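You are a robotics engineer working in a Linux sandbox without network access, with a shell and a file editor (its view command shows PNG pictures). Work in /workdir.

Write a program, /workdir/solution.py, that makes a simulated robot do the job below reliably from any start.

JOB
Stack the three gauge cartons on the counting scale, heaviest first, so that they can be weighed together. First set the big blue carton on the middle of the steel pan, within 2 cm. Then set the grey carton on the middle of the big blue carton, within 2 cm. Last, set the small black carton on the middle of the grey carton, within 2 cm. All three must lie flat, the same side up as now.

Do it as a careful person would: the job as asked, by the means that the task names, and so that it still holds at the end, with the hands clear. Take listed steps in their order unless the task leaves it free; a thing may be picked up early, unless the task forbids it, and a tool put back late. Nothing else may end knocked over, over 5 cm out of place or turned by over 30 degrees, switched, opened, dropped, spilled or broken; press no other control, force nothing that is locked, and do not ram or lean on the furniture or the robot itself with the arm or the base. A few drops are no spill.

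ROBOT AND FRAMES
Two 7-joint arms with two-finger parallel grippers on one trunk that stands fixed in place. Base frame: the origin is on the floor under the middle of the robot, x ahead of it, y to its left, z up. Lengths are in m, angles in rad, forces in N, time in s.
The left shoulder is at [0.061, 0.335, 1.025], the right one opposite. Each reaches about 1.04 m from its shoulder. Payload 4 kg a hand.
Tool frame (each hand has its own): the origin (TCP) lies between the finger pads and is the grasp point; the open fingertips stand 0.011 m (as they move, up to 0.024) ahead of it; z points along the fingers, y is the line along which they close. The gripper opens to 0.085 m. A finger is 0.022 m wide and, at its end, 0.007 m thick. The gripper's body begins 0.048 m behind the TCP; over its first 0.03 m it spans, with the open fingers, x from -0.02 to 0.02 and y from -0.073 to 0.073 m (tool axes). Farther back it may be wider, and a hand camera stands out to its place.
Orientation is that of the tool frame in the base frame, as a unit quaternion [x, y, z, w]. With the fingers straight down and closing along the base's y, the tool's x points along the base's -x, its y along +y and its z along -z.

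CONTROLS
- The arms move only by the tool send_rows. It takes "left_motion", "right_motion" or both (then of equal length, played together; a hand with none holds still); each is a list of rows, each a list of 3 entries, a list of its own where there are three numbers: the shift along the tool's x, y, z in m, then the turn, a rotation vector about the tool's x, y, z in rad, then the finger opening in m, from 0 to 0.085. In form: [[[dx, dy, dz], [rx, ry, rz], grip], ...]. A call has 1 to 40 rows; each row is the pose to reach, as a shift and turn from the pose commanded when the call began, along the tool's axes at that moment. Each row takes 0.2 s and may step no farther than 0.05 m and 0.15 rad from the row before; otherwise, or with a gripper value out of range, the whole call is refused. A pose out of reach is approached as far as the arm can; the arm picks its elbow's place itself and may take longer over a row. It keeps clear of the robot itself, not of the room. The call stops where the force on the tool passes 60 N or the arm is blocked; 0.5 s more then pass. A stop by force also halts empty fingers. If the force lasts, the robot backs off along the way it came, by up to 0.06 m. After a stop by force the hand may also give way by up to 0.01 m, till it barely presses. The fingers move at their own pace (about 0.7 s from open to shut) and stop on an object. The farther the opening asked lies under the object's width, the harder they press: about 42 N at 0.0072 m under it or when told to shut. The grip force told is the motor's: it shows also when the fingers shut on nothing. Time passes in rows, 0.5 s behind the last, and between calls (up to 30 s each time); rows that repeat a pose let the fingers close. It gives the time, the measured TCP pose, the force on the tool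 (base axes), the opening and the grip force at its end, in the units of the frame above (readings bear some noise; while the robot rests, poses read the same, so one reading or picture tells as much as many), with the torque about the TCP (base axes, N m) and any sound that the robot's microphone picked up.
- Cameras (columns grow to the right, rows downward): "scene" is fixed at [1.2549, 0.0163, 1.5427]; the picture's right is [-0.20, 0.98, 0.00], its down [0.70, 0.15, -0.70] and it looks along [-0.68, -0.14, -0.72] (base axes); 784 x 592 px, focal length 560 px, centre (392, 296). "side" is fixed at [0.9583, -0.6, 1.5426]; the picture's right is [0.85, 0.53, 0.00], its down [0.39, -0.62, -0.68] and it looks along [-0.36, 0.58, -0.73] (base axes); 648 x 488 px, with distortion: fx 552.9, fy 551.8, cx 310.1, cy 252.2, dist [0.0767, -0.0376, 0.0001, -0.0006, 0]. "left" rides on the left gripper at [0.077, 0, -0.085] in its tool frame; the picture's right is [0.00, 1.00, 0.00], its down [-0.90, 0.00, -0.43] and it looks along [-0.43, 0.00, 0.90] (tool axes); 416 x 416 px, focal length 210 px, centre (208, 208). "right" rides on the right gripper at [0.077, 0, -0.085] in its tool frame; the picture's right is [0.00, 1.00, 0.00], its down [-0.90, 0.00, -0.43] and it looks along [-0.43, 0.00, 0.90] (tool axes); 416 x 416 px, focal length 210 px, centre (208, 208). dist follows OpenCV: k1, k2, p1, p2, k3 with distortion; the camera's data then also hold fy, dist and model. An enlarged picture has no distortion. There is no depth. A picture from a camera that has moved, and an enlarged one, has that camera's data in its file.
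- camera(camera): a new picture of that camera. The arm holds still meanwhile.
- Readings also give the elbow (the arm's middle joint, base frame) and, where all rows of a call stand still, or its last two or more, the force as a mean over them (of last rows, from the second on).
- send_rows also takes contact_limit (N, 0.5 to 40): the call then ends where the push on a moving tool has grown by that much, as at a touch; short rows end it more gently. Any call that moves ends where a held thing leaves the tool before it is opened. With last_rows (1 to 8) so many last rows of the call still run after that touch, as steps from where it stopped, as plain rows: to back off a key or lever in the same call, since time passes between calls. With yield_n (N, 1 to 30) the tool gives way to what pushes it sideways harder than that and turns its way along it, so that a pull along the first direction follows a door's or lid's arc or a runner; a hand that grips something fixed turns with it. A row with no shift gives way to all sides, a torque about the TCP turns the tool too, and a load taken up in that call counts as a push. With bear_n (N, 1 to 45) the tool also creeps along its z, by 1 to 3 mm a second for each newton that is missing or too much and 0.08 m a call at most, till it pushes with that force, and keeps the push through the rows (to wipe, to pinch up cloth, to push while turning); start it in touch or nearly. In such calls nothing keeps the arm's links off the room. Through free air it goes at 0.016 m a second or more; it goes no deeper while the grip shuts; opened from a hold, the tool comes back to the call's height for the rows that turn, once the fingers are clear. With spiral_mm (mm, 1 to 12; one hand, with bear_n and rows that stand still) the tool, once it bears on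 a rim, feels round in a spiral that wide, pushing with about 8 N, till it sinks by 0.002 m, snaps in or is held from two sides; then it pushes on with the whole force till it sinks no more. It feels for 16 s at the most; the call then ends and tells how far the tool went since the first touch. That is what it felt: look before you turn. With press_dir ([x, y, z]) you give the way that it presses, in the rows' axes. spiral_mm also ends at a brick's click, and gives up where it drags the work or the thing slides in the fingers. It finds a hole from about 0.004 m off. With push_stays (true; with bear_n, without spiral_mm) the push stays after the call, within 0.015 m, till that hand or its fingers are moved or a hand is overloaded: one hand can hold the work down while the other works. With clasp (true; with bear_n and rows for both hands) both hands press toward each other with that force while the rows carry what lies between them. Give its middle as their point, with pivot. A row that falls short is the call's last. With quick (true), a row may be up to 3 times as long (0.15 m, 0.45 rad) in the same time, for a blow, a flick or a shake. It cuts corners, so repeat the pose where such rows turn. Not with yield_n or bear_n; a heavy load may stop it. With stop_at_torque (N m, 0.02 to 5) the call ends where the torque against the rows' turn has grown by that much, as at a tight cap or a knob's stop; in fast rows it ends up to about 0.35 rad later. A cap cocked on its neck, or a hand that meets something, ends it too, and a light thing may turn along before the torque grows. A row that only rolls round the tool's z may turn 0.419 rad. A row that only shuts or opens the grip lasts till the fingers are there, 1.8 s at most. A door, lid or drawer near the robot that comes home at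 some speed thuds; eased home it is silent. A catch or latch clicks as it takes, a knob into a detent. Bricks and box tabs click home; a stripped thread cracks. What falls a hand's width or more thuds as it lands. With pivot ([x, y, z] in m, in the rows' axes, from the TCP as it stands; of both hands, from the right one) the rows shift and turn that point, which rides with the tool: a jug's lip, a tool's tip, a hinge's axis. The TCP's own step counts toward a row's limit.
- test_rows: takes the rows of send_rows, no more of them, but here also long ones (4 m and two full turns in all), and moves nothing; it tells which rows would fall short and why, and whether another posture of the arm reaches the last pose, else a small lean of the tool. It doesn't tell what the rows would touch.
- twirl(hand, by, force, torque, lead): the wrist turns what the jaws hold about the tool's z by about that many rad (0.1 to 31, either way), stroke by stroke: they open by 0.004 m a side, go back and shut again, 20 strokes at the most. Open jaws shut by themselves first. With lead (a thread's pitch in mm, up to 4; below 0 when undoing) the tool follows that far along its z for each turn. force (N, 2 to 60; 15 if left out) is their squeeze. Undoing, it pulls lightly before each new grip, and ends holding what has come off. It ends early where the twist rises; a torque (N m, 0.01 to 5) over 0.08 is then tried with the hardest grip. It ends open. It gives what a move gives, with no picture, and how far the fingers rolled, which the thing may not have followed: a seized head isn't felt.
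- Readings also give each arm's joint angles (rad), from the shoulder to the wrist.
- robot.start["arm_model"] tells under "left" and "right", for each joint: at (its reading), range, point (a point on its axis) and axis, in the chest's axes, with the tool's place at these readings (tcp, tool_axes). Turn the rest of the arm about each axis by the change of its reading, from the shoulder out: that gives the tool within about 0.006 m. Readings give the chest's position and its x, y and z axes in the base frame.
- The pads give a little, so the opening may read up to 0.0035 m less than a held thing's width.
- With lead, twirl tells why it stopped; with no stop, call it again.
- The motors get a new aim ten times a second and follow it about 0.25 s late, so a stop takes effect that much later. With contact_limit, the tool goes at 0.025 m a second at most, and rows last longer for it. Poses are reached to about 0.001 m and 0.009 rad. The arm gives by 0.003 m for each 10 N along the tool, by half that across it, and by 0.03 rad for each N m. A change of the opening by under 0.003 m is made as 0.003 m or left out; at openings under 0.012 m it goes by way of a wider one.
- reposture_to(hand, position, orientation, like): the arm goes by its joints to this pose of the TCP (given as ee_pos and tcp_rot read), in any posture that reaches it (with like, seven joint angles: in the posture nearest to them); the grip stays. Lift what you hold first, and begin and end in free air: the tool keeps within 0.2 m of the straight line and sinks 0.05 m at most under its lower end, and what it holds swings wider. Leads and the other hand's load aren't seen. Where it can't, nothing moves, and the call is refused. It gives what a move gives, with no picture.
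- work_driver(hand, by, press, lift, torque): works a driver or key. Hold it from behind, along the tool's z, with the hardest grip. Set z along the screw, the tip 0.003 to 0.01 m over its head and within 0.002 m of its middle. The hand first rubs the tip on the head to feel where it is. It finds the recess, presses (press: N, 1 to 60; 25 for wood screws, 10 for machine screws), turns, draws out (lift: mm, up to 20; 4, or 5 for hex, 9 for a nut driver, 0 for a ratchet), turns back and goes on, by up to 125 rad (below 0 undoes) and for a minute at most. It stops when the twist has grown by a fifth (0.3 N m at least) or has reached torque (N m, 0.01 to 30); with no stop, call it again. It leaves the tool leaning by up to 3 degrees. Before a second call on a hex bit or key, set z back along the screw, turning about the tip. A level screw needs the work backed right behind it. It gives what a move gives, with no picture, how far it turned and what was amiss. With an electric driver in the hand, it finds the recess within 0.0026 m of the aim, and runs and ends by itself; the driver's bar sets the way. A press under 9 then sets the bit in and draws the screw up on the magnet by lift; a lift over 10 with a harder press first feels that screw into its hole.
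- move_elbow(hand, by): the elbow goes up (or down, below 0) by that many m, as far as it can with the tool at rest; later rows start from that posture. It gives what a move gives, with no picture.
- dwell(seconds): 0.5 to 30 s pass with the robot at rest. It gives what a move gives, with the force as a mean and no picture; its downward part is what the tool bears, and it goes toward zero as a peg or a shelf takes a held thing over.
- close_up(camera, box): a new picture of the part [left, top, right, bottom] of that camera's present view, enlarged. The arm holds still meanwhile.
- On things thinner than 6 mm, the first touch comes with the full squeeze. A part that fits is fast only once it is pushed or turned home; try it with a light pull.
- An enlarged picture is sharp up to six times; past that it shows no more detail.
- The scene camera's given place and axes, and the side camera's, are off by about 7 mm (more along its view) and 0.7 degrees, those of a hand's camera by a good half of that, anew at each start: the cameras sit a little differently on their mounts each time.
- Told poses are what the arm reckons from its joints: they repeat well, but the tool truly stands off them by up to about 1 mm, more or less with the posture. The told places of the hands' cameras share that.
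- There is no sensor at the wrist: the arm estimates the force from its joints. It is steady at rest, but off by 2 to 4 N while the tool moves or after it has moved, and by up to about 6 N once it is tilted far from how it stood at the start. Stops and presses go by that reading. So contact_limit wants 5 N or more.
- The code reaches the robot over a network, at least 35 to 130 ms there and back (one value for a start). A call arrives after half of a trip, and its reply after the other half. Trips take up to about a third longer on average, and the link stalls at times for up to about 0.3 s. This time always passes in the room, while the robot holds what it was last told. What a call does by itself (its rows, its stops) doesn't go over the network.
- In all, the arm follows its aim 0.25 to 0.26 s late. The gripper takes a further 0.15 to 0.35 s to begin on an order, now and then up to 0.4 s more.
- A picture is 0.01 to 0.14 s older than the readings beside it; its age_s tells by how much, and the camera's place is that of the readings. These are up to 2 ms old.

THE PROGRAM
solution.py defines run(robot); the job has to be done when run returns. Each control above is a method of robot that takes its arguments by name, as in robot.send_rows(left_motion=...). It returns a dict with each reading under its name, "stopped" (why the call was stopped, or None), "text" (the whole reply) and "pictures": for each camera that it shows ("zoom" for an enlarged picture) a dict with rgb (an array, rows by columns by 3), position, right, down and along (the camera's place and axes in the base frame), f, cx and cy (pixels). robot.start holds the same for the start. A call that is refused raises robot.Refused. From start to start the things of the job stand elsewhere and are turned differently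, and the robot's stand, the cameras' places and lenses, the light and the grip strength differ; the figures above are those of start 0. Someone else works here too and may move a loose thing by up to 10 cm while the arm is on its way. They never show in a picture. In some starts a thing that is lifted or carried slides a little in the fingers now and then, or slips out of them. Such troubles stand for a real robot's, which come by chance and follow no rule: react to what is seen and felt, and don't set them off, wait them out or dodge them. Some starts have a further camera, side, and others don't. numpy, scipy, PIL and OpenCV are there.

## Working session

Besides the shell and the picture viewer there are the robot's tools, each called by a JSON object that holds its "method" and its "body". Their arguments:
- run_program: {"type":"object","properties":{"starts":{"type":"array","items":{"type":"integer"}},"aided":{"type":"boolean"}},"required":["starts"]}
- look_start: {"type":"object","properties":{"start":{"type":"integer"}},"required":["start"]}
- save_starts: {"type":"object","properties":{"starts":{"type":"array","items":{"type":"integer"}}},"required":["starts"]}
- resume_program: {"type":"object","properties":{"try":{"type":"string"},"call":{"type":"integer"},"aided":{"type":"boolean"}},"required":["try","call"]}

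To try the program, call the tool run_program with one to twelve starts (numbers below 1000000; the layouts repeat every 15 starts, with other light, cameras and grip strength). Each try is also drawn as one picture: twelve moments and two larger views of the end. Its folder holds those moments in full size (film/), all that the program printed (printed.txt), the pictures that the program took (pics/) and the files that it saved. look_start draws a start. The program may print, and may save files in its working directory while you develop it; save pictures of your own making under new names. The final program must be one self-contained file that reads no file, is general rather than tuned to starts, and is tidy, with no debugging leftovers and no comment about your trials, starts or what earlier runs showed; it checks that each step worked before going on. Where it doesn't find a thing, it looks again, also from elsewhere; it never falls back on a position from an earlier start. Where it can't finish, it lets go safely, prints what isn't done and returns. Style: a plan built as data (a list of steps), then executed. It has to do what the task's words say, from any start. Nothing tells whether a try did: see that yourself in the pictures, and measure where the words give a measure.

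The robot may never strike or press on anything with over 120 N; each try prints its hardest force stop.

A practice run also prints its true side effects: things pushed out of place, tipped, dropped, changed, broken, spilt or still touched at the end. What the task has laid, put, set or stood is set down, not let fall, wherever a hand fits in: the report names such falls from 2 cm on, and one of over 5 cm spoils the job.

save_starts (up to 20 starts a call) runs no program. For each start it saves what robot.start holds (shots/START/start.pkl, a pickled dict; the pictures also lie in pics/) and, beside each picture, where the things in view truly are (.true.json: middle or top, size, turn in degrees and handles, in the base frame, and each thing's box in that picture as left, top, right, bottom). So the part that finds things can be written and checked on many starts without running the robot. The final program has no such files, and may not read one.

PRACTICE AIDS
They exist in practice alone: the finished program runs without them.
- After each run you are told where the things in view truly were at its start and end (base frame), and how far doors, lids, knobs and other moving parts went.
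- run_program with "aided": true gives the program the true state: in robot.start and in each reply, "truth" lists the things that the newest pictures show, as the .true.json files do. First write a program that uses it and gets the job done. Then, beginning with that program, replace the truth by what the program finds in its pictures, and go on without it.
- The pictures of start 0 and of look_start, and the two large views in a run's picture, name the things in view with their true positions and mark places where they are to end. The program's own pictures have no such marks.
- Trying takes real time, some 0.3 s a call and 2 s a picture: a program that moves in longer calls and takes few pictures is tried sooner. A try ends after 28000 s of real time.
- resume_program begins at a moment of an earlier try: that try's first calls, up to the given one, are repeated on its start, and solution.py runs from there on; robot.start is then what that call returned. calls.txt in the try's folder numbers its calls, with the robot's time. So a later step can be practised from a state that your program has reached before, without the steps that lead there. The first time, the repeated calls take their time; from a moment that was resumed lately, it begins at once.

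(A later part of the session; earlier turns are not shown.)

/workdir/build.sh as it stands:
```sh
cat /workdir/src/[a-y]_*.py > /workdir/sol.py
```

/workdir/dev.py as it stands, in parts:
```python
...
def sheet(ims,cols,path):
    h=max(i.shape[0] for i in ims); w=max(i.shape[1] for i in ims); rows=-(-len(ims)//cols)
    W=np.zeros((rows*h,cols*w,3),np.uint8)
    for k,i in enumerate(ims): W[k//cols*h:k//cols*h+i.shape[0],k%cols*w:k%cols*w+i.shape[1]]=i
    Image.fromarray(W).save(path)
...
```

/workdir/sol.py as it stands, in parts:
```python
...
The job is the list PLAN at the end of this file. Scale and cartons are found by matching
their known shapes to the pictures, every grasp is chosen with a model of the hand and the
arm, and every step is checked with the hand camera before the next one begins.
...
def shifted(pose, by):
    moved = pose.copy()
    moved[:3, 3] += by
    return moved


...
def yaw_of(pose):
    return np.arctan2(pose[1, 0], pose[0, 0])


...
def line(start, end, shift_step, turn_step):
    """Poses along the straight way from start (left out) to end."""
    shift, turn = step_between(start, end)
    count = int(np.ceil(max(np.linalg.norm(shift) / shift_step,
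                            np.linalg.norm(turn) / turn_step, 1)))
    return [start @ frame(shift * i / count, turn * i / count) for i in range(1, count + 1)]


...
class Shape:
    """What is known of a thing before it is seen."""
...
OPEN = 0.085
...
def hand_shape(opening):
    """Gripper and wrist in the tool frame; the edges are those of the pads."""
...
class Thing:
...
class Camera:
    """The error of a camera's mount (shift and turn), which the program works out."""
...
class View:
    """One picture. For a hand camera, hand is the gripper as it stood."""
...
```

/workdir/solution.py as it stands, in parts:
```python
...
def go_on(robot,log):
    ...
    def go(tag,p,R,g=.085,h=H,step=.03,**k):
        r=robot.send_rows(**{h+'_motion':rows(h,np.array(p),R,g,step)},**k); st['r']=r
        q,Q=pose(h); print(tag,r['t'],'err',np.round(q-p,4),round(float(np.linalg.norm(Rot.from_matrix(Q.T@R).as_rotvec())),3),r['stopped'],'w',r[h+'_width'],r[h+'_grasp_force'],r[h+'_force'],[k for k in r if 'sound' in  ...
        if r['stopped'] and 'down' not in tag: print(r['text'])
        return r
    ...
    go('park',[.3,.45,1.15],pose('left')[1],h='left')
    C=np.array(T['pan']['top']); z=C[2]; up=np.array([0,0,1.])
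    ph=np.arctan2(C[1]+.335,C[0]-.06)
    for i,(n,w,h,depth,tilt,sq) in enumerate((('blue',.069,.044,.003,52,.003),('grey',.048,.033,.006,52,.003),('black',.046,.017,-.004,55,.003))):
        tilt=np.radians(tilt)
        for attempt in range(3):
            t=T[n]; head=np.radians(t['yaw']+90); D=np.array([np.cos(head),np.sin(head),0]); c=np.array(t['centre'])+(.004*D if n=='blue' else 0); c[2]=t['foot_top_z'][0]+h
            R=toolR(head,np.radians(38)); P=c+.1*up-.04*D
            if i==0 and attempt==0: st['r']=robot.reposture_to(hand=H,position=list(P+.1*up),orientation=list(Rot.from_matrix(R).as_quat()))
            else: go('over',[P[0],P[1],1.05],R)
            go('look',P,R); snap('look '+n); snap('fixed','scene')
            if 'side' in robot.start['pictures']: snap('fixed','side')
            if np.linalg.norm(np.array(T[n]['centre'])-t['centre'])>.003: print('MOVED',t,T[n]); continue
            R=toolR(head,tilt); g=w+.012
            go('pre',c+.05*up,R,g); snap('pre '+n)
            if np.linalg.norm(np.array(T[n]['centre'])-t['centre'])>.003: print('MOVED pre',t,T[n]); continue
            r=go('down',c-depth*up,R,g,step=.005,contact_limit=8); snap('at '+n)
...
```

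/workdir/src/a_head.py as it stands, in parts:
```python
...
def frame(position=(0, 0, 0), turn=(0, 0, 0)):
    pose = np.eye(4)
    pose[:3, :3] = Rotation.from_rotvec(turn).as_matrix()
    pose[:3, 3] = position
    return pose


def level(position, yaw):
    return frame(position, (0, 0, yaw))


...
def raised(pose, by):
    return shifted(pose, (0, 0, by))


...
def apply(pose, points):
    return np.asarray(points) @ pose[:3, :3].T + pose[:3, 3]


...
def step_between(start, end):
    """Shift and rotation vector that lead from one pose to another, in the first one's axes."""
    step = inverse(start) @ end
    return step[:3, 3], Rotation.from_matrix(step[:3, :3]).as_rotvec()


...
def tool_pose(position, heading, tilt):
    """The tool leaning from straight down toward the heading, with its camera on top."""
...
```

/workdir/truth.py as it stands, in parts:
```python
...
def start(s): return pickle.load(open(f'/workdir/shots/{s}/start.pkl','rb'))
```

View /workdir/start0/pics/000_scene.png

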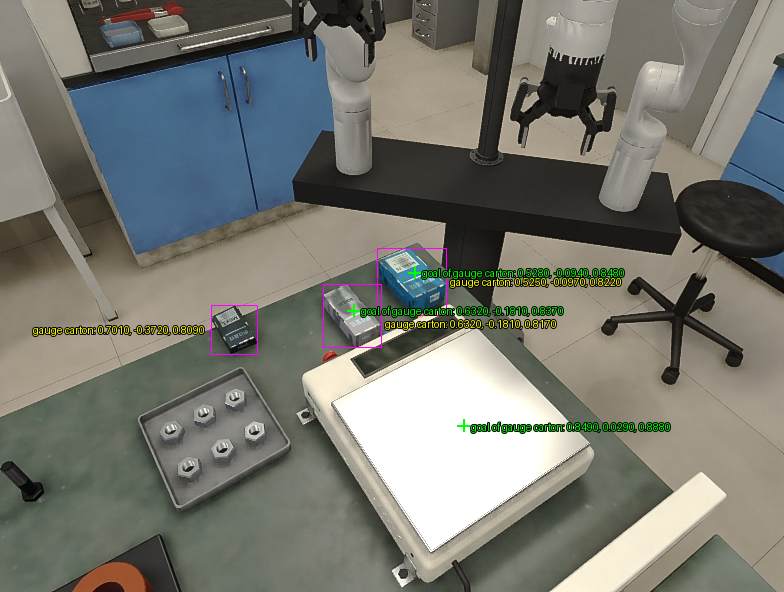

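```bash
cd /workdir; cat > v1.py <<'E'
from dev import *
from t12 import *
ims=[]
for s in (0,2,6,8):
    L=[e for e in pickle.load(open(f'runs/004_start{s}/log.pkl','rb')) if e['camera']=='right']
    print(s,[e['tag'] for e in L])
L=[e for e in pickle.load(open(f'runs/004_start6/log.pkl','rb')) if e['camera']=='right']
sheet([e['pic']['rgb'] for e in L if e['tag'].split()[0] in('look','closed','hover','placed')],4,'pics/a.png')
E
python v1.py
```

```text
0 ['look blue', 'pre blue', 'at blue', 'closed blue', 'lifted blue', 'before blue', 'hover blue', 'set blue', 'placed blue', 'look grey', 'pre grey', 'at grey', 'closed grey', 'lifted grey', 'before grey', 'hover grey', 'set grey', 'placed grey', 'look black', 'pre black', 'at black', 'closed black', 'lifted black', 'before black', 'hover black', 'set black', 'placed black']
2 ['look blue', 'pre blue', 'look blue', 'pre blue', 'at blue', 'closed blue', 'lifted blue', 'before blue', 'hover blue', 'set blue', 'placed blue', 'look grey', 'pre grey', 'at grey', 'closed grey', 'lifted grey', 'before grey', 'hover grey', 'set grey', 'placed grey', 'look black', 'pre black', 'at black', 'closed black', 'lifted black', 'before black', 'hover black', 'set black', 'placed black']
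6 ['look blue', 'pre blue', 'at blue', 'closed blue', 'lifted blue', 'before blue', 'hover blue', 'set blue', 'placed blue', 'look grey', 'pre grey', 'at grey', 'closed grey', 'lifted grey', 'before grey', 'hover grey', 'set grey', 'placed grey', 'look black', 'pre black', 'at black', 'closed black', 'lifted black', 'before black', 'hover black', 'set black', 'placed black']
8 ['look blue', 'pre blue', 'at blue', 'closed blue', 'lifted blue', 'before blue', 'hover blue', 'set blue', 'placed blue', 'look grey', 'pre grey', 'at grey', 'closed grey', 'lifted grey', 'before grey', 'hover grey', 'set grey', 'placed grey', 'look black', 'pre black', 'at black', 'closed black', 'lifted black', 'before black', 'hover black', 'set black', 'placed black']
```

View /workdir/pics/a.png

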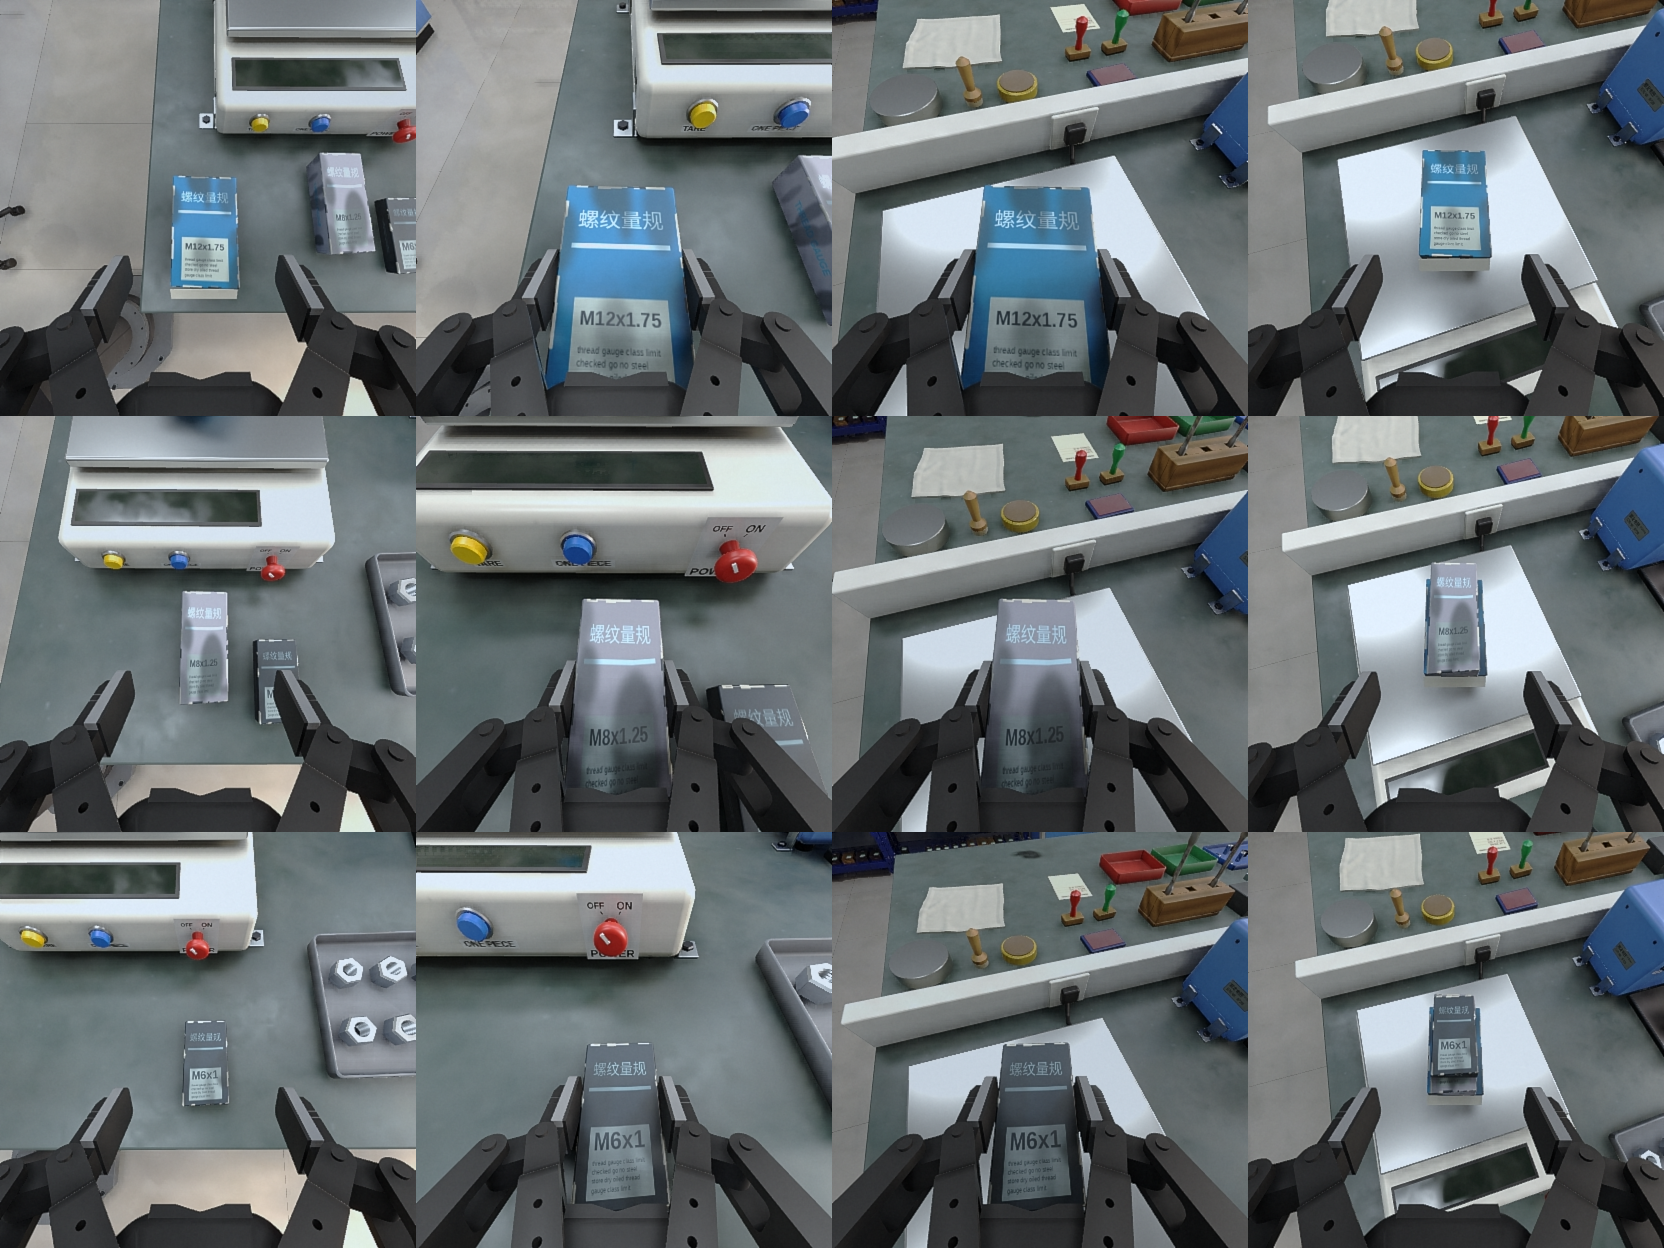

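```bash
cd /workdir; cat > v1.py <<'E'
from t12 import *
np.set_printoptions(precision=2,suppress=True,linewidth=200)
d=start(0)
for h in('left','right'):
    m=d['arm_model'][h]; print(type(m), m if not isinstance(m,dict) else {k:v for k,v in m.items()})
for s in (0,8):
    for e in pickle.load(open(f'runs/004_start{s}/log.pkl','rb')):
        if e['camera']=='right' and e['tag'].split()[0] in('look','at','lifted','before','set'):
            r=e['reading']; print(s,e['tag'].ljust(13),np.array(r['right_joint angles']),np.array(r['right_elbow']),np.array(r['right_ee_pos']),np.array(r['right_force']))
for s in range(15):
    d=start(s); print(s,np.array(d['left_ee_pos']),np.array(d['right_ee_pos']),np.array(d['right_joint angles']),np.array(d['left_joint angles']),d['chest position'][2])
E
python v1.py
```

```text
<class 'dict'> {'at': [0.14643, 0.37804, -0.57491, 1.31423, 0.20263, 1.50709, 2.44102], 'range': [[-3.05433, 3.05433], [-2.19911, 2.19911], [-3.05433, 3.05433], [0.03491, 2.53073], [-3.05433, 3.05433], [-2.04204, 2.04204], [-3.05433, 3.05433]], 'point': [[0.06, 0.33, -0.1284], [0.0608, 0.3353, 0.0], [0.1385, 0.3303, 0.1955], [0.2114, 0.3141, 0.3923], [0.3663, 0.1751, 0.3803], [0.447, 0.1067, 0.3736], [0.4469, 0.1066, 0.2061]], 'axis': [[0.0, 0.0, -1.0], [0.1459, 0.9893, 0.0], [0.3652, -0.0538, 0.9294], [0.6224, 0.7565, -0.2007], [0.7623, -0.6441, -0.0637], [0.6454, 0.7638, 0.0001], [0.0001, 0.0001, -1.0]], 'slides': [False, False, False, False, False, False, False], 'tcp': [0.4469, 0.1066, 0.0641], 'tool_axes': [[-1.0, 0.0011, -0.0001], [0.0011, 1.0, 0.0001], [0.0001, 0.0001, -1.0]]}
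<class 'dict'> {'at': [2.23594, -0.54995, 1.23866, 1.46259, 0.53582, 1.83434, 2.24414], 'range': [[-3.05433, 3.05433], [-2.19911, 2.19911], [-3.05433, 3.05433], [0.03491, 2.53073], [-3.05433, 3.05433], [-2.04204, 2.04204], [-3.05433, 3.05433]], 'point': [[0.06, -0.33, -0.1284], [0.0642, -0.3267, 0.0], [0.1371, -0.4093, 0.1794], [0.2002, -0.493, 0.3619], [0.3212, -0.3333, 0.4195], [0.385, -0.2534, 0.4472], [0.3848, -0.253, 0.2798]], 'axis': [[0.0, 0.0, 1.0], [-0.7868, -0.6172, 0.0], [-0.3225, 0.4112, -0.8526], [-0.7539, 0.433, 0.4941], [-0.6038, -0.753, -0.2615], [-0.7804, 0.6253, 0.0015], [0.0005, -0.0017, 1.0]], 'slides': [False, False, False, False, False, False, False], 'tcp': [0.3847, -0.2528, 0.1377], 'tool_axes': [[-1.0, 0.0022, 0.0005], [0.0022, 1.0, 0.0017], [-0.0005, 0.0017, -1.0]]}
0 look blue     [ 0.64  0.29  0.5   2.19 -1.38  0.49  1.79] [ 0.16 -0.26  1.43] [ 0.5  -0.12  0.94] [-2.2  1.5  0.3]
0 at blue       [ 0.63  0.78  0.58  2.36 -2.33  1.1   2.71] [ 0.3  -0.16  1.32] [ 0.53 -0.09  0.84] [-1.1  3.1  1.3]
0 lifted blue   [ 0.68  0.39  0.61  2.28 -1.99  0.74  2.38] [ 0.19 -0.23  1.41] [ 0.53 -0.09  0.96] [-1.   3.  -4.5]
0 before blue   [ 0.75  0.63  0.5   1.79 -2.14  0.29  1.99] [ 0.25 -0.16  1.36] [ 0.7  -0.04  0.96] [-1.6  2.1 -4. ]
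0 set blue      [ 0.18  1.03 -0.59  1.08 -1.89 -0.37  2.28] [ 0.41 -0.27  1.24] [0.85 0.03 0.94] [-1.9  2.1 -1.4]
0 look grey     [-0.82  1.08 -1.52  1.87 -1.85 -0.74  2.83] [ 0.3  -0.61  1.23] [ 0.6  -0.21  0.93] [-2.9  0.1  0.6]
0 at grey       [-0.8   1.42 -1.34  2.   -0.98 -0.52  2.32] [ 0.34 -0.63  1.1 ] [ 0.63 -0.18  0.83] [-0.5  1.7  0.5]
0 lifted grey   [-0.86  1.05 -1.5   1.9  -1.74 -0.47  2.74] [ 0.29 -0.61  1.24] [ 0.63 -0.18  0.99] [-2.3  2.2 -2.6]
0 before grey   [-0.27  0.95 -1.28  1.72 -1.23 -0.79  1.77] [ 0.38 -0.43  1.27] [ 0.7  -0.04  0.99] [-2.8  1.1 -3.5]
0 set grey      [ 0.02  1.2  -1.19  1.04 -1.43 -0.72  2.28] [ 0.45 -0.33  1.18] [0.85 0.03 0.96] [-2.7  1.6  0.1]
0 look black    [-0.64  1.48 -2.29  1.41 -1.49 -1.61  3.06] [ 0.39 -0.59  1.07] [ 0.7  -0.3   1.05] [-1.2  2.8 -0.4]
0 at black      [-0.68  1.51 -2.26  1.45 -1.5  -1.56  3.06] [ 0.38 -0.61  1.06] [ 0.7  -0.31  1.03] [-1.5  2.5  0.7]
0 lifted black  [-0.7   1.51 -2.24  1.47 -1.5  -1.53  3.06] [ 0.37 -0.61  1.05] [ 0.7  -0.31  1.02] [-2.9  0.6  1.2]
0 before black  [-0.23  1.49 -1.98  1.75 -0.89 -1.46  2.13] [ 0.46 -0.44  1.06] [ 0.69 -0.04  1.01] [-0.8  2.  -0.1]
0 set black     [ 0.01  1.51 -1.91  1.08 -0.87 -1.12  2.45] [ 0.48 -0.34  1.06] [0.85 0.03 0.99] [-2.8  2.6  1.6]
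8 look blue     [-0.49  0.31 -0.65  2.22 -1.    0.27  1.63] [ 0.17 -0.4   1.43] [ 0.49 -0.18  0.94] [ 1.1 -0.5  1. ]
8 at blue       [-0.78  1.29 -1.29  2.37 -0.57 -0.7   1.74] [ 0.34 -0.62  1.15] [ 0.52 -0.15  0.84] [-0.4 -1.  -0.8]
8 lifted blue   [-0.9   0.86 -1.43  2.29 -0.97 -0.36  1.8 ] [ 0.25 -0.58  1.3 ] [ 0.52 -0.15  0.96] [-0.3 -0.9 -4.6]
8 before blue   [-0.25  0.97 -1.2   1.76 -1.13 -0.75  1.67] [ 0.39 -0.42  1.27] [ 0.69 -0.04  0.96] [-0.2 -1.  -4.2]
8 set blue      [ 0.03  1.21 -1.1   1.07 -1.41 -0.66  2.2 ] [ 0.45 -0.33  1.18] [0.85 0.03 0.93] [ 1.9 -0.3 -0.5]
8 look grey     [-0.95  1.1  -1.59  1.98 -1.82 -0.77  2.83] [ 0.27 -0.64  1.22] [ 0.57 -0.24  0.93] [-1.9 -0.1 -0.3]
8 at grey       [-0.93  1.43 -1.35  2.1  -0.98 -0.52  2.37] [ 0.3  -0.67  1.09] [ 0.6  -0.21  0.83] [-0.6 -0.2  0. ]
8 lifted grey   [-0.99  1.06 -1.57  2.   -1.76 -0.48  2.78] [ 0.25 -0.64  1.24] [ 0.6  -0.21  0.99] [ 1.1 -0.8 -2.2]
8 before grey   [-0.26  0.92 -1.23  1.72 -1.23 -0.75  1.75] [ 0.38 -0.42  1.29] [ 0.69 -0.04  0.99] [-0.1 -0.8 -2.5]
8 set grey      [ 0.02  1.19 -1.15  1.04 -1.48 -0.7   2.29] [ 0.45 -0.33  1.19] [0.85 0.03 0.96] [-0.2  0.9 -0.1]
8 look black    [-0.76  1.58 -2.2   1.63 -1.54 -1.53  3.06] [ 0.35 -0.63  1.02] [ 0.65 -0.3   0.97] [-0.6 -0.7  0.4]
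8 at black      [-0.88  1.63 -1.97  1.75 -1.52 -1.19  3.06] [ 0.32 -0.66  1.  ] [ 0.66 -0.29  0.92] [ 0.6 -0.1 -0.6]
8 lifted black  [-0.9   1.63 -1.94  1.76 -1.51 -1.09  3.06] [ 0.31 -0.67  1.01] [ 0.67 -0.29  0.92] [-1.4  0.3 -0.2]
8 before black  [-0.28  1.37 -1.83  1.75 -0.97 -1.32  2.03] [ 0.45 -0.46  1.11] [ 0.69 -0.04  1.01] [ 0.7 -1.1 -1.6]
8 set black     [-0.01  1.43 -1.74  1.09 -0.98 -1.03  2.36] [ 0.48 -0.35  1.09] [0.85 0.03 0.99] [ 0.7 -0.6  1.6]
0 [0.45 0.11 1.09] [ 0.38 -0.25  1.16] [ 2.24 -0.55  1.24  1.46  0.54  1.83  2.24] [ 0.15  0.38 -0.57  1.31  0.2   1.51  2.44] 1.0249
1 [ 0.45 -0.07  1.09] [ 0.3  -0.45  1.15] [-1.02 -0.11 -0.47  1.63 -0.05  1.61 -2.59] [ 0.84  0.63  0.13  0.83 -0.08  1.69  2.4 ] 1.0248
2 [0.44 0.13 1.12] [ 0.4  -0.22  1.16] [ 2.35 -0.43  1.49  1.4   0.43  1.76  2.37] [ 0.09  0.32 -0.56  1.29  0.17  1.57  2.51] 1.0248
3 [0.4  0.22 1.12] [ 0.43 -0.17  1.1 ] [-0.2   0.29 -0.82  1.45  0.21  1.49  2.53] [-0.67  0.35 -1.36  1.49  0.35  1.57  2.46] 1.0248
4 [0.44 0.14 1.11] [ 0.48 -0.26  1.07] [-0.45  0.42 -0.95  1.43  0.34  1.47  2.65] [ 0.01  0.33 -0.67  1.34  0.2   1.54  2.49] 1.0249
5 [0.43 0.16 1.08] [ 0.4  -0.22  1.15] [-0.6   0.27 -1.2   1.4   0.25  1.64  2.57] [ 0.01  0.28 -0.56  1.48  0.15  1.43  2.57] 1.0248
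6 [0.36 0.09 1.15] [ 0.4  -0.23  1.17] [-0.5   0.21 -1.02  1.32  0.18  1.71  2.65] [ 0.61  0.17 -0.05  1.32  0.01  1.65  2.48] 1.0248
7 [0.36 0.11 1.15] [ 0.41 -0.2   1.15] [-0.3   0.24 -0.87  1.34  0.18  1.64  2.6 ] [ 0.5   0.14 -0.16  1.38  0.02  1.62  2.48] 1.0249
8 [0.54 0.03 1.11] [ 0.45 -0.31  1.09] [-0.83  0.61 -1.58  1.47  0.61  1.66  2.45] [ 0.49  0.67 -0.16  0.71  0.1   1.77  2.54] 1.0247
9 [0.36 0.1  1.15] [ 0.43 -0.16  1.13] [ 0.    0.27 -0.59  1.33  0.15  1.58  2.57] [ 0.56  0.17 -0.11  1.33  0.02  1.64  2.47] 1.0248
10 [0.41 0.21 1.16] [ 0.44 -0.14  1.11] [ 0.01  0.31 -0.65  1.34  0.19  1.55  2.51] [-0.07  0.15 -0.48  1.34  0.07  1.66  2.74] 1.0249
11 [0.45 0.09 1.11] [ 0.49 -0.3   1.09] [-0.64  0.55 -1.24  1.36  0.51  1.58  2.6 ] [ 0.37  0.37 -0.29  1.2   0.11  1.58  2.5 ] 1.0246
12 [0.45 0.11 1.08] [ 0.4  -0.23  1.12] [-0.75  0.38 -1.47  1.49  0.37  1.61  2.44] [ 0.16  0.36 -0.52  1.36  0.18  1.47  2.47] 1.0247
13 [0.42 0.18 1.15] [ 0.48 -0.26  1.07] [-0.55  0.48 -1.15  1.44  0.44  1.5   2.56] [ 0.04  0.23 -0.47  1.29  0.1   1.65  2.65] 1.0248
14 [0.45 0.07 1.11] [ 0.4  -0.36  1.16] [ 1.91 -0.49  1.35  1.46  0.49  1.77  2.67] [ 0.43  0.39 -0.23  1.18  0.09  1.58  2.49] 1.0247
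```

```bash
cd /workdir; cat > ik.py <<'E'
from t12 import *
np.set_printoptions(precision=2,suppress=True,linewidth=200)
def fk(m,q):
    T=np.eye(4); el=None
    for i in range(7):
        if i==3: el=apply(T,m['point'][3])
        R=frame(turn=np.array(m['axis'][i])*(q[i]-m['at'][i])); p=np.array(m['point'][i]); R[:3,3]=p-R[:3,:3]@p; T=T@R
    P=frame(m['tcp']); P[:3,:3]=np.array(m['tool_axes']).T
    return raised(T@P,1.025),el+[0,0,1.025]
def ik(m,P,el,q0):
    def f(q):
        T,e=fk(m,q); s,t=step_between(P,T); return np.r_[s*100,t*30,(e-el)]
    lo,hi=np.array(m['range']).T
    r=least_squares(f,np.clip(q0,lo+.01,hi-.01),bounds=(lo,hi)); return r.x,np.abs(r.fun[:6]).max(),fk(m,r.x)[1]
if __name__=='__main__':
  d=start(0); rng=np.random.default_rng(0)
  for h,sg in (('right',-1),('left',1)):
    m=d['arm_model'][h]
    for az,head,tilt,r in ((0,0,40,.55),(30,45,40,.55),(-30,0,40,.55),(0,0,5,.4),(30,30,55,.9)):
        a=np.radians(-sg*az); P=tool_pose([.06+r*np.cos(a),sg*.335+r*np.sin(a),1.0],np.radians(-sg*head),np.radians(tilt))
        el=np.array([.06,sg*.335,1.025])+apply(level((0,0,0),a),[.2,sg*.2,.31])
        S=[]
        for k in range(12):
            q,e,E=ik(m,P,el,rng.uniform(-2,2,7))
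            if e<.1 and np.linalg.norm(E-el)<.25 and q[1]>-.1 and not any(np.abs(q-s).max()<.1 for s in S): S.append(q); print(h,az,head,tilt,r,q,E)
E
python ik.py
```

```text
right 0 0 40 0.55 [-0.93  0.75 -1.49  1.96  1.5   0.86 -1.22] [ 0.22 -0.56  1.34]
right 0 0 40 0.55 [-0.93  0.75 -1.49  1.96 -1.64 -0.86  1.92] [ 0.22 -0.56  1.34]
right 0 0 40 0.55 [ 0.    0.25  0.02  1.99  3.05 -0.2  -3.04] [ 0.16 -0.33  1.43]
right 30 45 40 0.55 [-0.53  0.72 -1.42  1.94  1.24  0.6  -0.71] [ 0.29 -0.48  1.35]
right 30 45 40 0.55 [-0.16  0.35 -0.67  1.95  3.05 -0.26 -2.69] [ 0.2  -0.36  1.42]
right -30 0 40 0.55 [-1.58  0.68 -1.26  1.83  0.59  0.48  0.17] [ 0.05 -0.59  1.36]
right -30 0 40 0.55 [-1.43  0.5  -0.91  1.84  3.05 -0.42 -2.37] [ 0.08 -0.53  1.4 ]
right -30 0 40 0.55 [-1.62  0.81 -1.43  1.83 -2.24 -0.59  3.05] [ 0.03 -0.63  1.32]
right 0 0 5 0.4 [-0.93  0.77 -1.64  1.76 -2.31 -1.42  2.31] [ 0.22 -0.57  1.33]
right 0 0 5 0.4 [-0.93  0.77 -1.64  1.76  0.83  1.42 -0.83] [ 0.22 -0.57  1.33]
right 30 30 55 0.9 [ 0.26  1.06 -0.73  0.89 -1.97 -0.5   2.48] [ 0.41 -0.24  1.24]
right 30 30 55 0.9 [ 0.26  1.06 -0.73  0.89  1.17  0.5  -0.65] [ 0.41 -0.24  1.24]
left 0 0 40 0.55 [-0.93  0.75 -1.49  1.96  1.5   0.86 -1.22] [0.22 0.56 1.34]
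left 0 0 40 0.55 [ 0.    0.25  0.02  1.99  3.05 -0.2  -3.04] [0.16 0.33 1.43]
left 30 45 40 0.55 [-0.53  0.72 -1.42  1.94  1.24  0.6  -0.71] [0.29 0.48 1.35]
left 30 45 40 0.55 [-0.29  0.4  -0.87  1.94 -2.84 -0.27 -3.05] [0.21 0.38 1.41]
left -30 0 40 0.55 [-1.62  0.81 -1.43  1.83 -2.24 -0.59  3.05] [0.03 0.63 1.32]
left -30 0 40 0.55 [-1.58  0.68 -1.26  1.83  0.59  0.48  0.17] [0.05 0.59 1.36]
left -30 0 40 0.55 [-1.43  0.5  -0.92  1.84  3.05 -0.42 -2.37] [0.08 0.53 1.4 ]
left 0 0 5 0.4 [-0.93  0.77 -1.64  1.76  0.83  1.42 -0.83] [0.22 0.57 1.33]
left 30 30 55 0.9 [ 0.26  1.06 -0.73  0.89  1.17  0.5  -0.65] [0.41 0.24 1.24]
```

```bash
cd /workdir; cat > src/c_arm.py <<'E'

# ---------------------------------------------------------------------------------- arms

class Setback(Exception):
    """A step did not work out; it may be tried again from a fresh look."""


UPPER_ARM, FOREARM, WRIST_TO_TCP = 0.4207, 0.3144, 0.3095
EASY_POSTURE = (-0.6, 0.8, -1.3, 1.8, 1.2, 0.7, -0.8)     # elbow up and out, wrist mid-range
EYE, GAZE = (0.077, 0, -0.085), (-0.36, 0, 0.93)          # a clear line of sight of a hand camera


def viewpoint(target, heading, tilt, distance):
    """The tool pose from which the hand camera looks at a point."""
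    tool = tool_pose((0, 0, 0), heading, tilt)
    return shifted(tool, target - apply(tool, np.add(EYE, np.multiply(GAZE, distance))))


def limb(start, end, radius):
    """A box round one link of an arm."""
    turn = Rotation.align_vectors([end - start], [(0, 0, 1)])[0].as_rotvec()
    box = (-radius, radius, -radius, radius, -radius, np.linalg.norm(end - start) + radius)
    return Thing("arm", Shape((box,)), frame(start, turn))


class Arm:
    """One arm with its gripper and camera. readings is shared by both arms."""

    def __init__(self, robot, side, readings):
        self.robot, self.side, self.readings = robot, side, readings
        self.camera = Camera(0.003, 0.005)
        self.calibrated = False
        self.opening = OPEN
        self.shoulder = readings["chest position"] + (
            np.array(readings["arm_model"][side]["point"][1]) @ readings["chest axes"])

    def read(self, name):
        return np.array(self.readings[f"{self.side}_{name}"], float)

    @property
    def pose(self):
        return frame(self.read("ee_pos"), Rotation.from_quat(self.read("tcp_rot")).as_rotvec())

    @property
    def width(self):
        return float(self.read("width"))

    @property
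    def hand(self):
        return Thing("hand", hand_shape(round(min(self.width, OPEN), 4)), self.pose)

    @property
    def parts(self):
        elbow, wrist = self.read("elbow"), apply(self.pose, (0, 0, -WRIST_TO_TCP))
        return [self.hand, limb(self.shoulder, elbow, 0.05), limb(elbow, wrist, 0.045)]

    def heading_to(self, point):
        return np.arctan2(point[1] - self.shoulder[1], point[0] - self.shoulder[0])

    def slack(self, pose):
        """About how far (m) a tool pose lies inside the limits of the elbow and the wrist."""
        reach = apply(pose, (0, 0, -WRIST_TO_TCP)) - self.shoulder
        span = np.linalg.norm(reach)
        droop = np.arccos(np.clip((span ** 2 + FOREARM ** 2 - UPPER_ARM ** 2)
                                  / (2 * span * FOREARM), -1, 1))
        forearm = tool_pose((0, 0, 0), np.arctan2(reach[1], reach[0]),
                            np.arccos(-reach[2] / span) - droop)[:3, 2]
        bend = np.arccos(np.clip(forearm @ pose[:3, 2], -1, 1))
        return min(span - 0.27, UPPER_ARM + FOREARM - 0.005 - span, (1.9 - bend) / 4,
                   np.hypot(*reach[:2]) - 0.16)

    def call(self, control, **arguments):
        try:
            reply = getattr(self.robot, control)(**arguments)
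        except self.robot.Refused as refusal:
            raise Setback(f"{control} was refused: {refusal}") from None
        if control != "test_rows":
            self.readings.update(reply)
        return reply

    def rows(self, poses):
        steps = (step_between(self.pose, pose) for pose in poses)
        return {f"{self.side}_motion": [[list(shift), list(turn), float(self.opening)]
                                        for shift, turn in steps]}

    def way(self, waypoints, shift_step, turn_step):
        return [pose for start, end in zip([self.pose] + waypoints, waypoints)
                for pose in line(start, end, shift_step, turn_step)]

    def can_follow(self, waypoints):
        reply = self.call("test_rows", **self.rows(self.way(waypoints, 0.15, 0.45)[:40]))
        return "every row is in reach" in reply["text"]

    def follow(self, waypoints, pace=0.03, **options):
        """Go through the waypoints; returns why the robot stopped early, or None."""
        poses = self.way(waypoints, pace, 0.1)
        for first in range(0, len(poses), 28):
            stopped = self.call("send_rows", **self.rows(poses[first:first + 28]), **options)["stopped"]
            if stopped:
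                return stopped
        return None

    def is_at(self, pose, within=0.005):
        shift, turn = step_between(self.pose, pose)
        return np.linalg.norm(shift) < within and np.linalg.norm(turn) < 8 * within

    def move(self, waypoints, pace=0.03, **options):
        stopped = self.follow(waypoints, pace, **options)
        if stopped or not self.is_at(waypoints[-1]):
            raise Setback(f"the {self.side} arm did not arrive ({stopped or 'out of reach'})")

    def grip(self, opening):
        self.opening = min(opening, OPEN)
        self.follow([self.pose])

    def reposture(self, pose):
        self.call("reposture_to", hand=self.side, position=list(pose[:3, 3]), like=list(EASY_POSTURE),
                  orientation=list(Rotation.from_matrix(pose[:3, :3]).as_quat()))

    def look(self):
        picture = self.robot.camera(camera=self.side)["pictures"][self.side]
        return View(self.camera, picture, self.hand)
E
cat > x_cal.py <<'E'

import pickle
def run(robot):
    R=dict(robot.start); arm=Arm(robot,'right',R); left=Arm(robot,'left',R); log=[]
    T={}
    for t in robot.start['truth']:
        if t['name']=='counting scale pan': P=level(t['top'],np.radians(t['yaw']))
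        if t['name']=='gauge carton': h=min(t['size']); T['blue' if h>.04 else 'grey' if h>.026 else 'black']=t
    def snap(tag):
        r=robot.camera(camera='right'); log.append(dict(tag=tag,camera='right',pic=r['pictures']['right'],truth=r['truth'],reading={k:v for k,v in R.items() if k not in('pictures','truth')}))
    try:
        left.move([shifted(left.pose,np.array([.3,.45,1.15])-left.pose[:3,3])])
        h0=yaw_of(P)+np.pi/2; first=True
        for v,dh,tilt,dist in ((-.1,0,45,.42),(-.12,-40,45,.3),(-.12,35,45,.3),(-.15,0,60,.3),(-.15,0,25,.3),(-.16,0,40,.22),(-.2,-30,25,.3),(-.2,30,25,.3)):
            G=viewpoint(apply(P,(0,v,0)),h0+np.radians(dh),np.radians(tilt),dist)
            if arm.slack(G)<0: print('skip',v,dh,tilt,round(arm.slack(G),3)); continue
            if first: arm.reposture(G); first=False
            else:
                r=arm.call('test_rows',**arm.rows(arm.way([G],.15,.45)))
                if 'every row' not in r['text']: print(r['text'])
                arm.follow([G])
            if not arm.is_at(G): print('short',v,dh,tilt,arm.read('joint angles'))
            snap(f'cal {dh}_{tilt}_{dist}')
        for k,t in T.items():
            for tilt in (40,25,10):
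                G=viewpoint(np.array([*t['centre'][:2],t['foot_top_z'][1]]),h0,np.radians(tilt),.24)
                if arm.slack(G)>0: break
            arm.follow([raised(G,.03),G]); snap('look '+k); print(k,tilt,arm.is_at(G),np.round(arm.read('joint angles'),1))
        G=tool_pose((.95,-.3,1.1),0,0.2)
        if abs(h0)<.1: print(arm.call('test_rows',**arm.rows(arm.way([G],.15,.45)))['text'])
    finally: pickle.dump(log,open('log.pkl','wb'))
E
sh build.sh; cat sol.py x_cal.py > solution.py; python -c "import solution"
```

```text
(no output)
```

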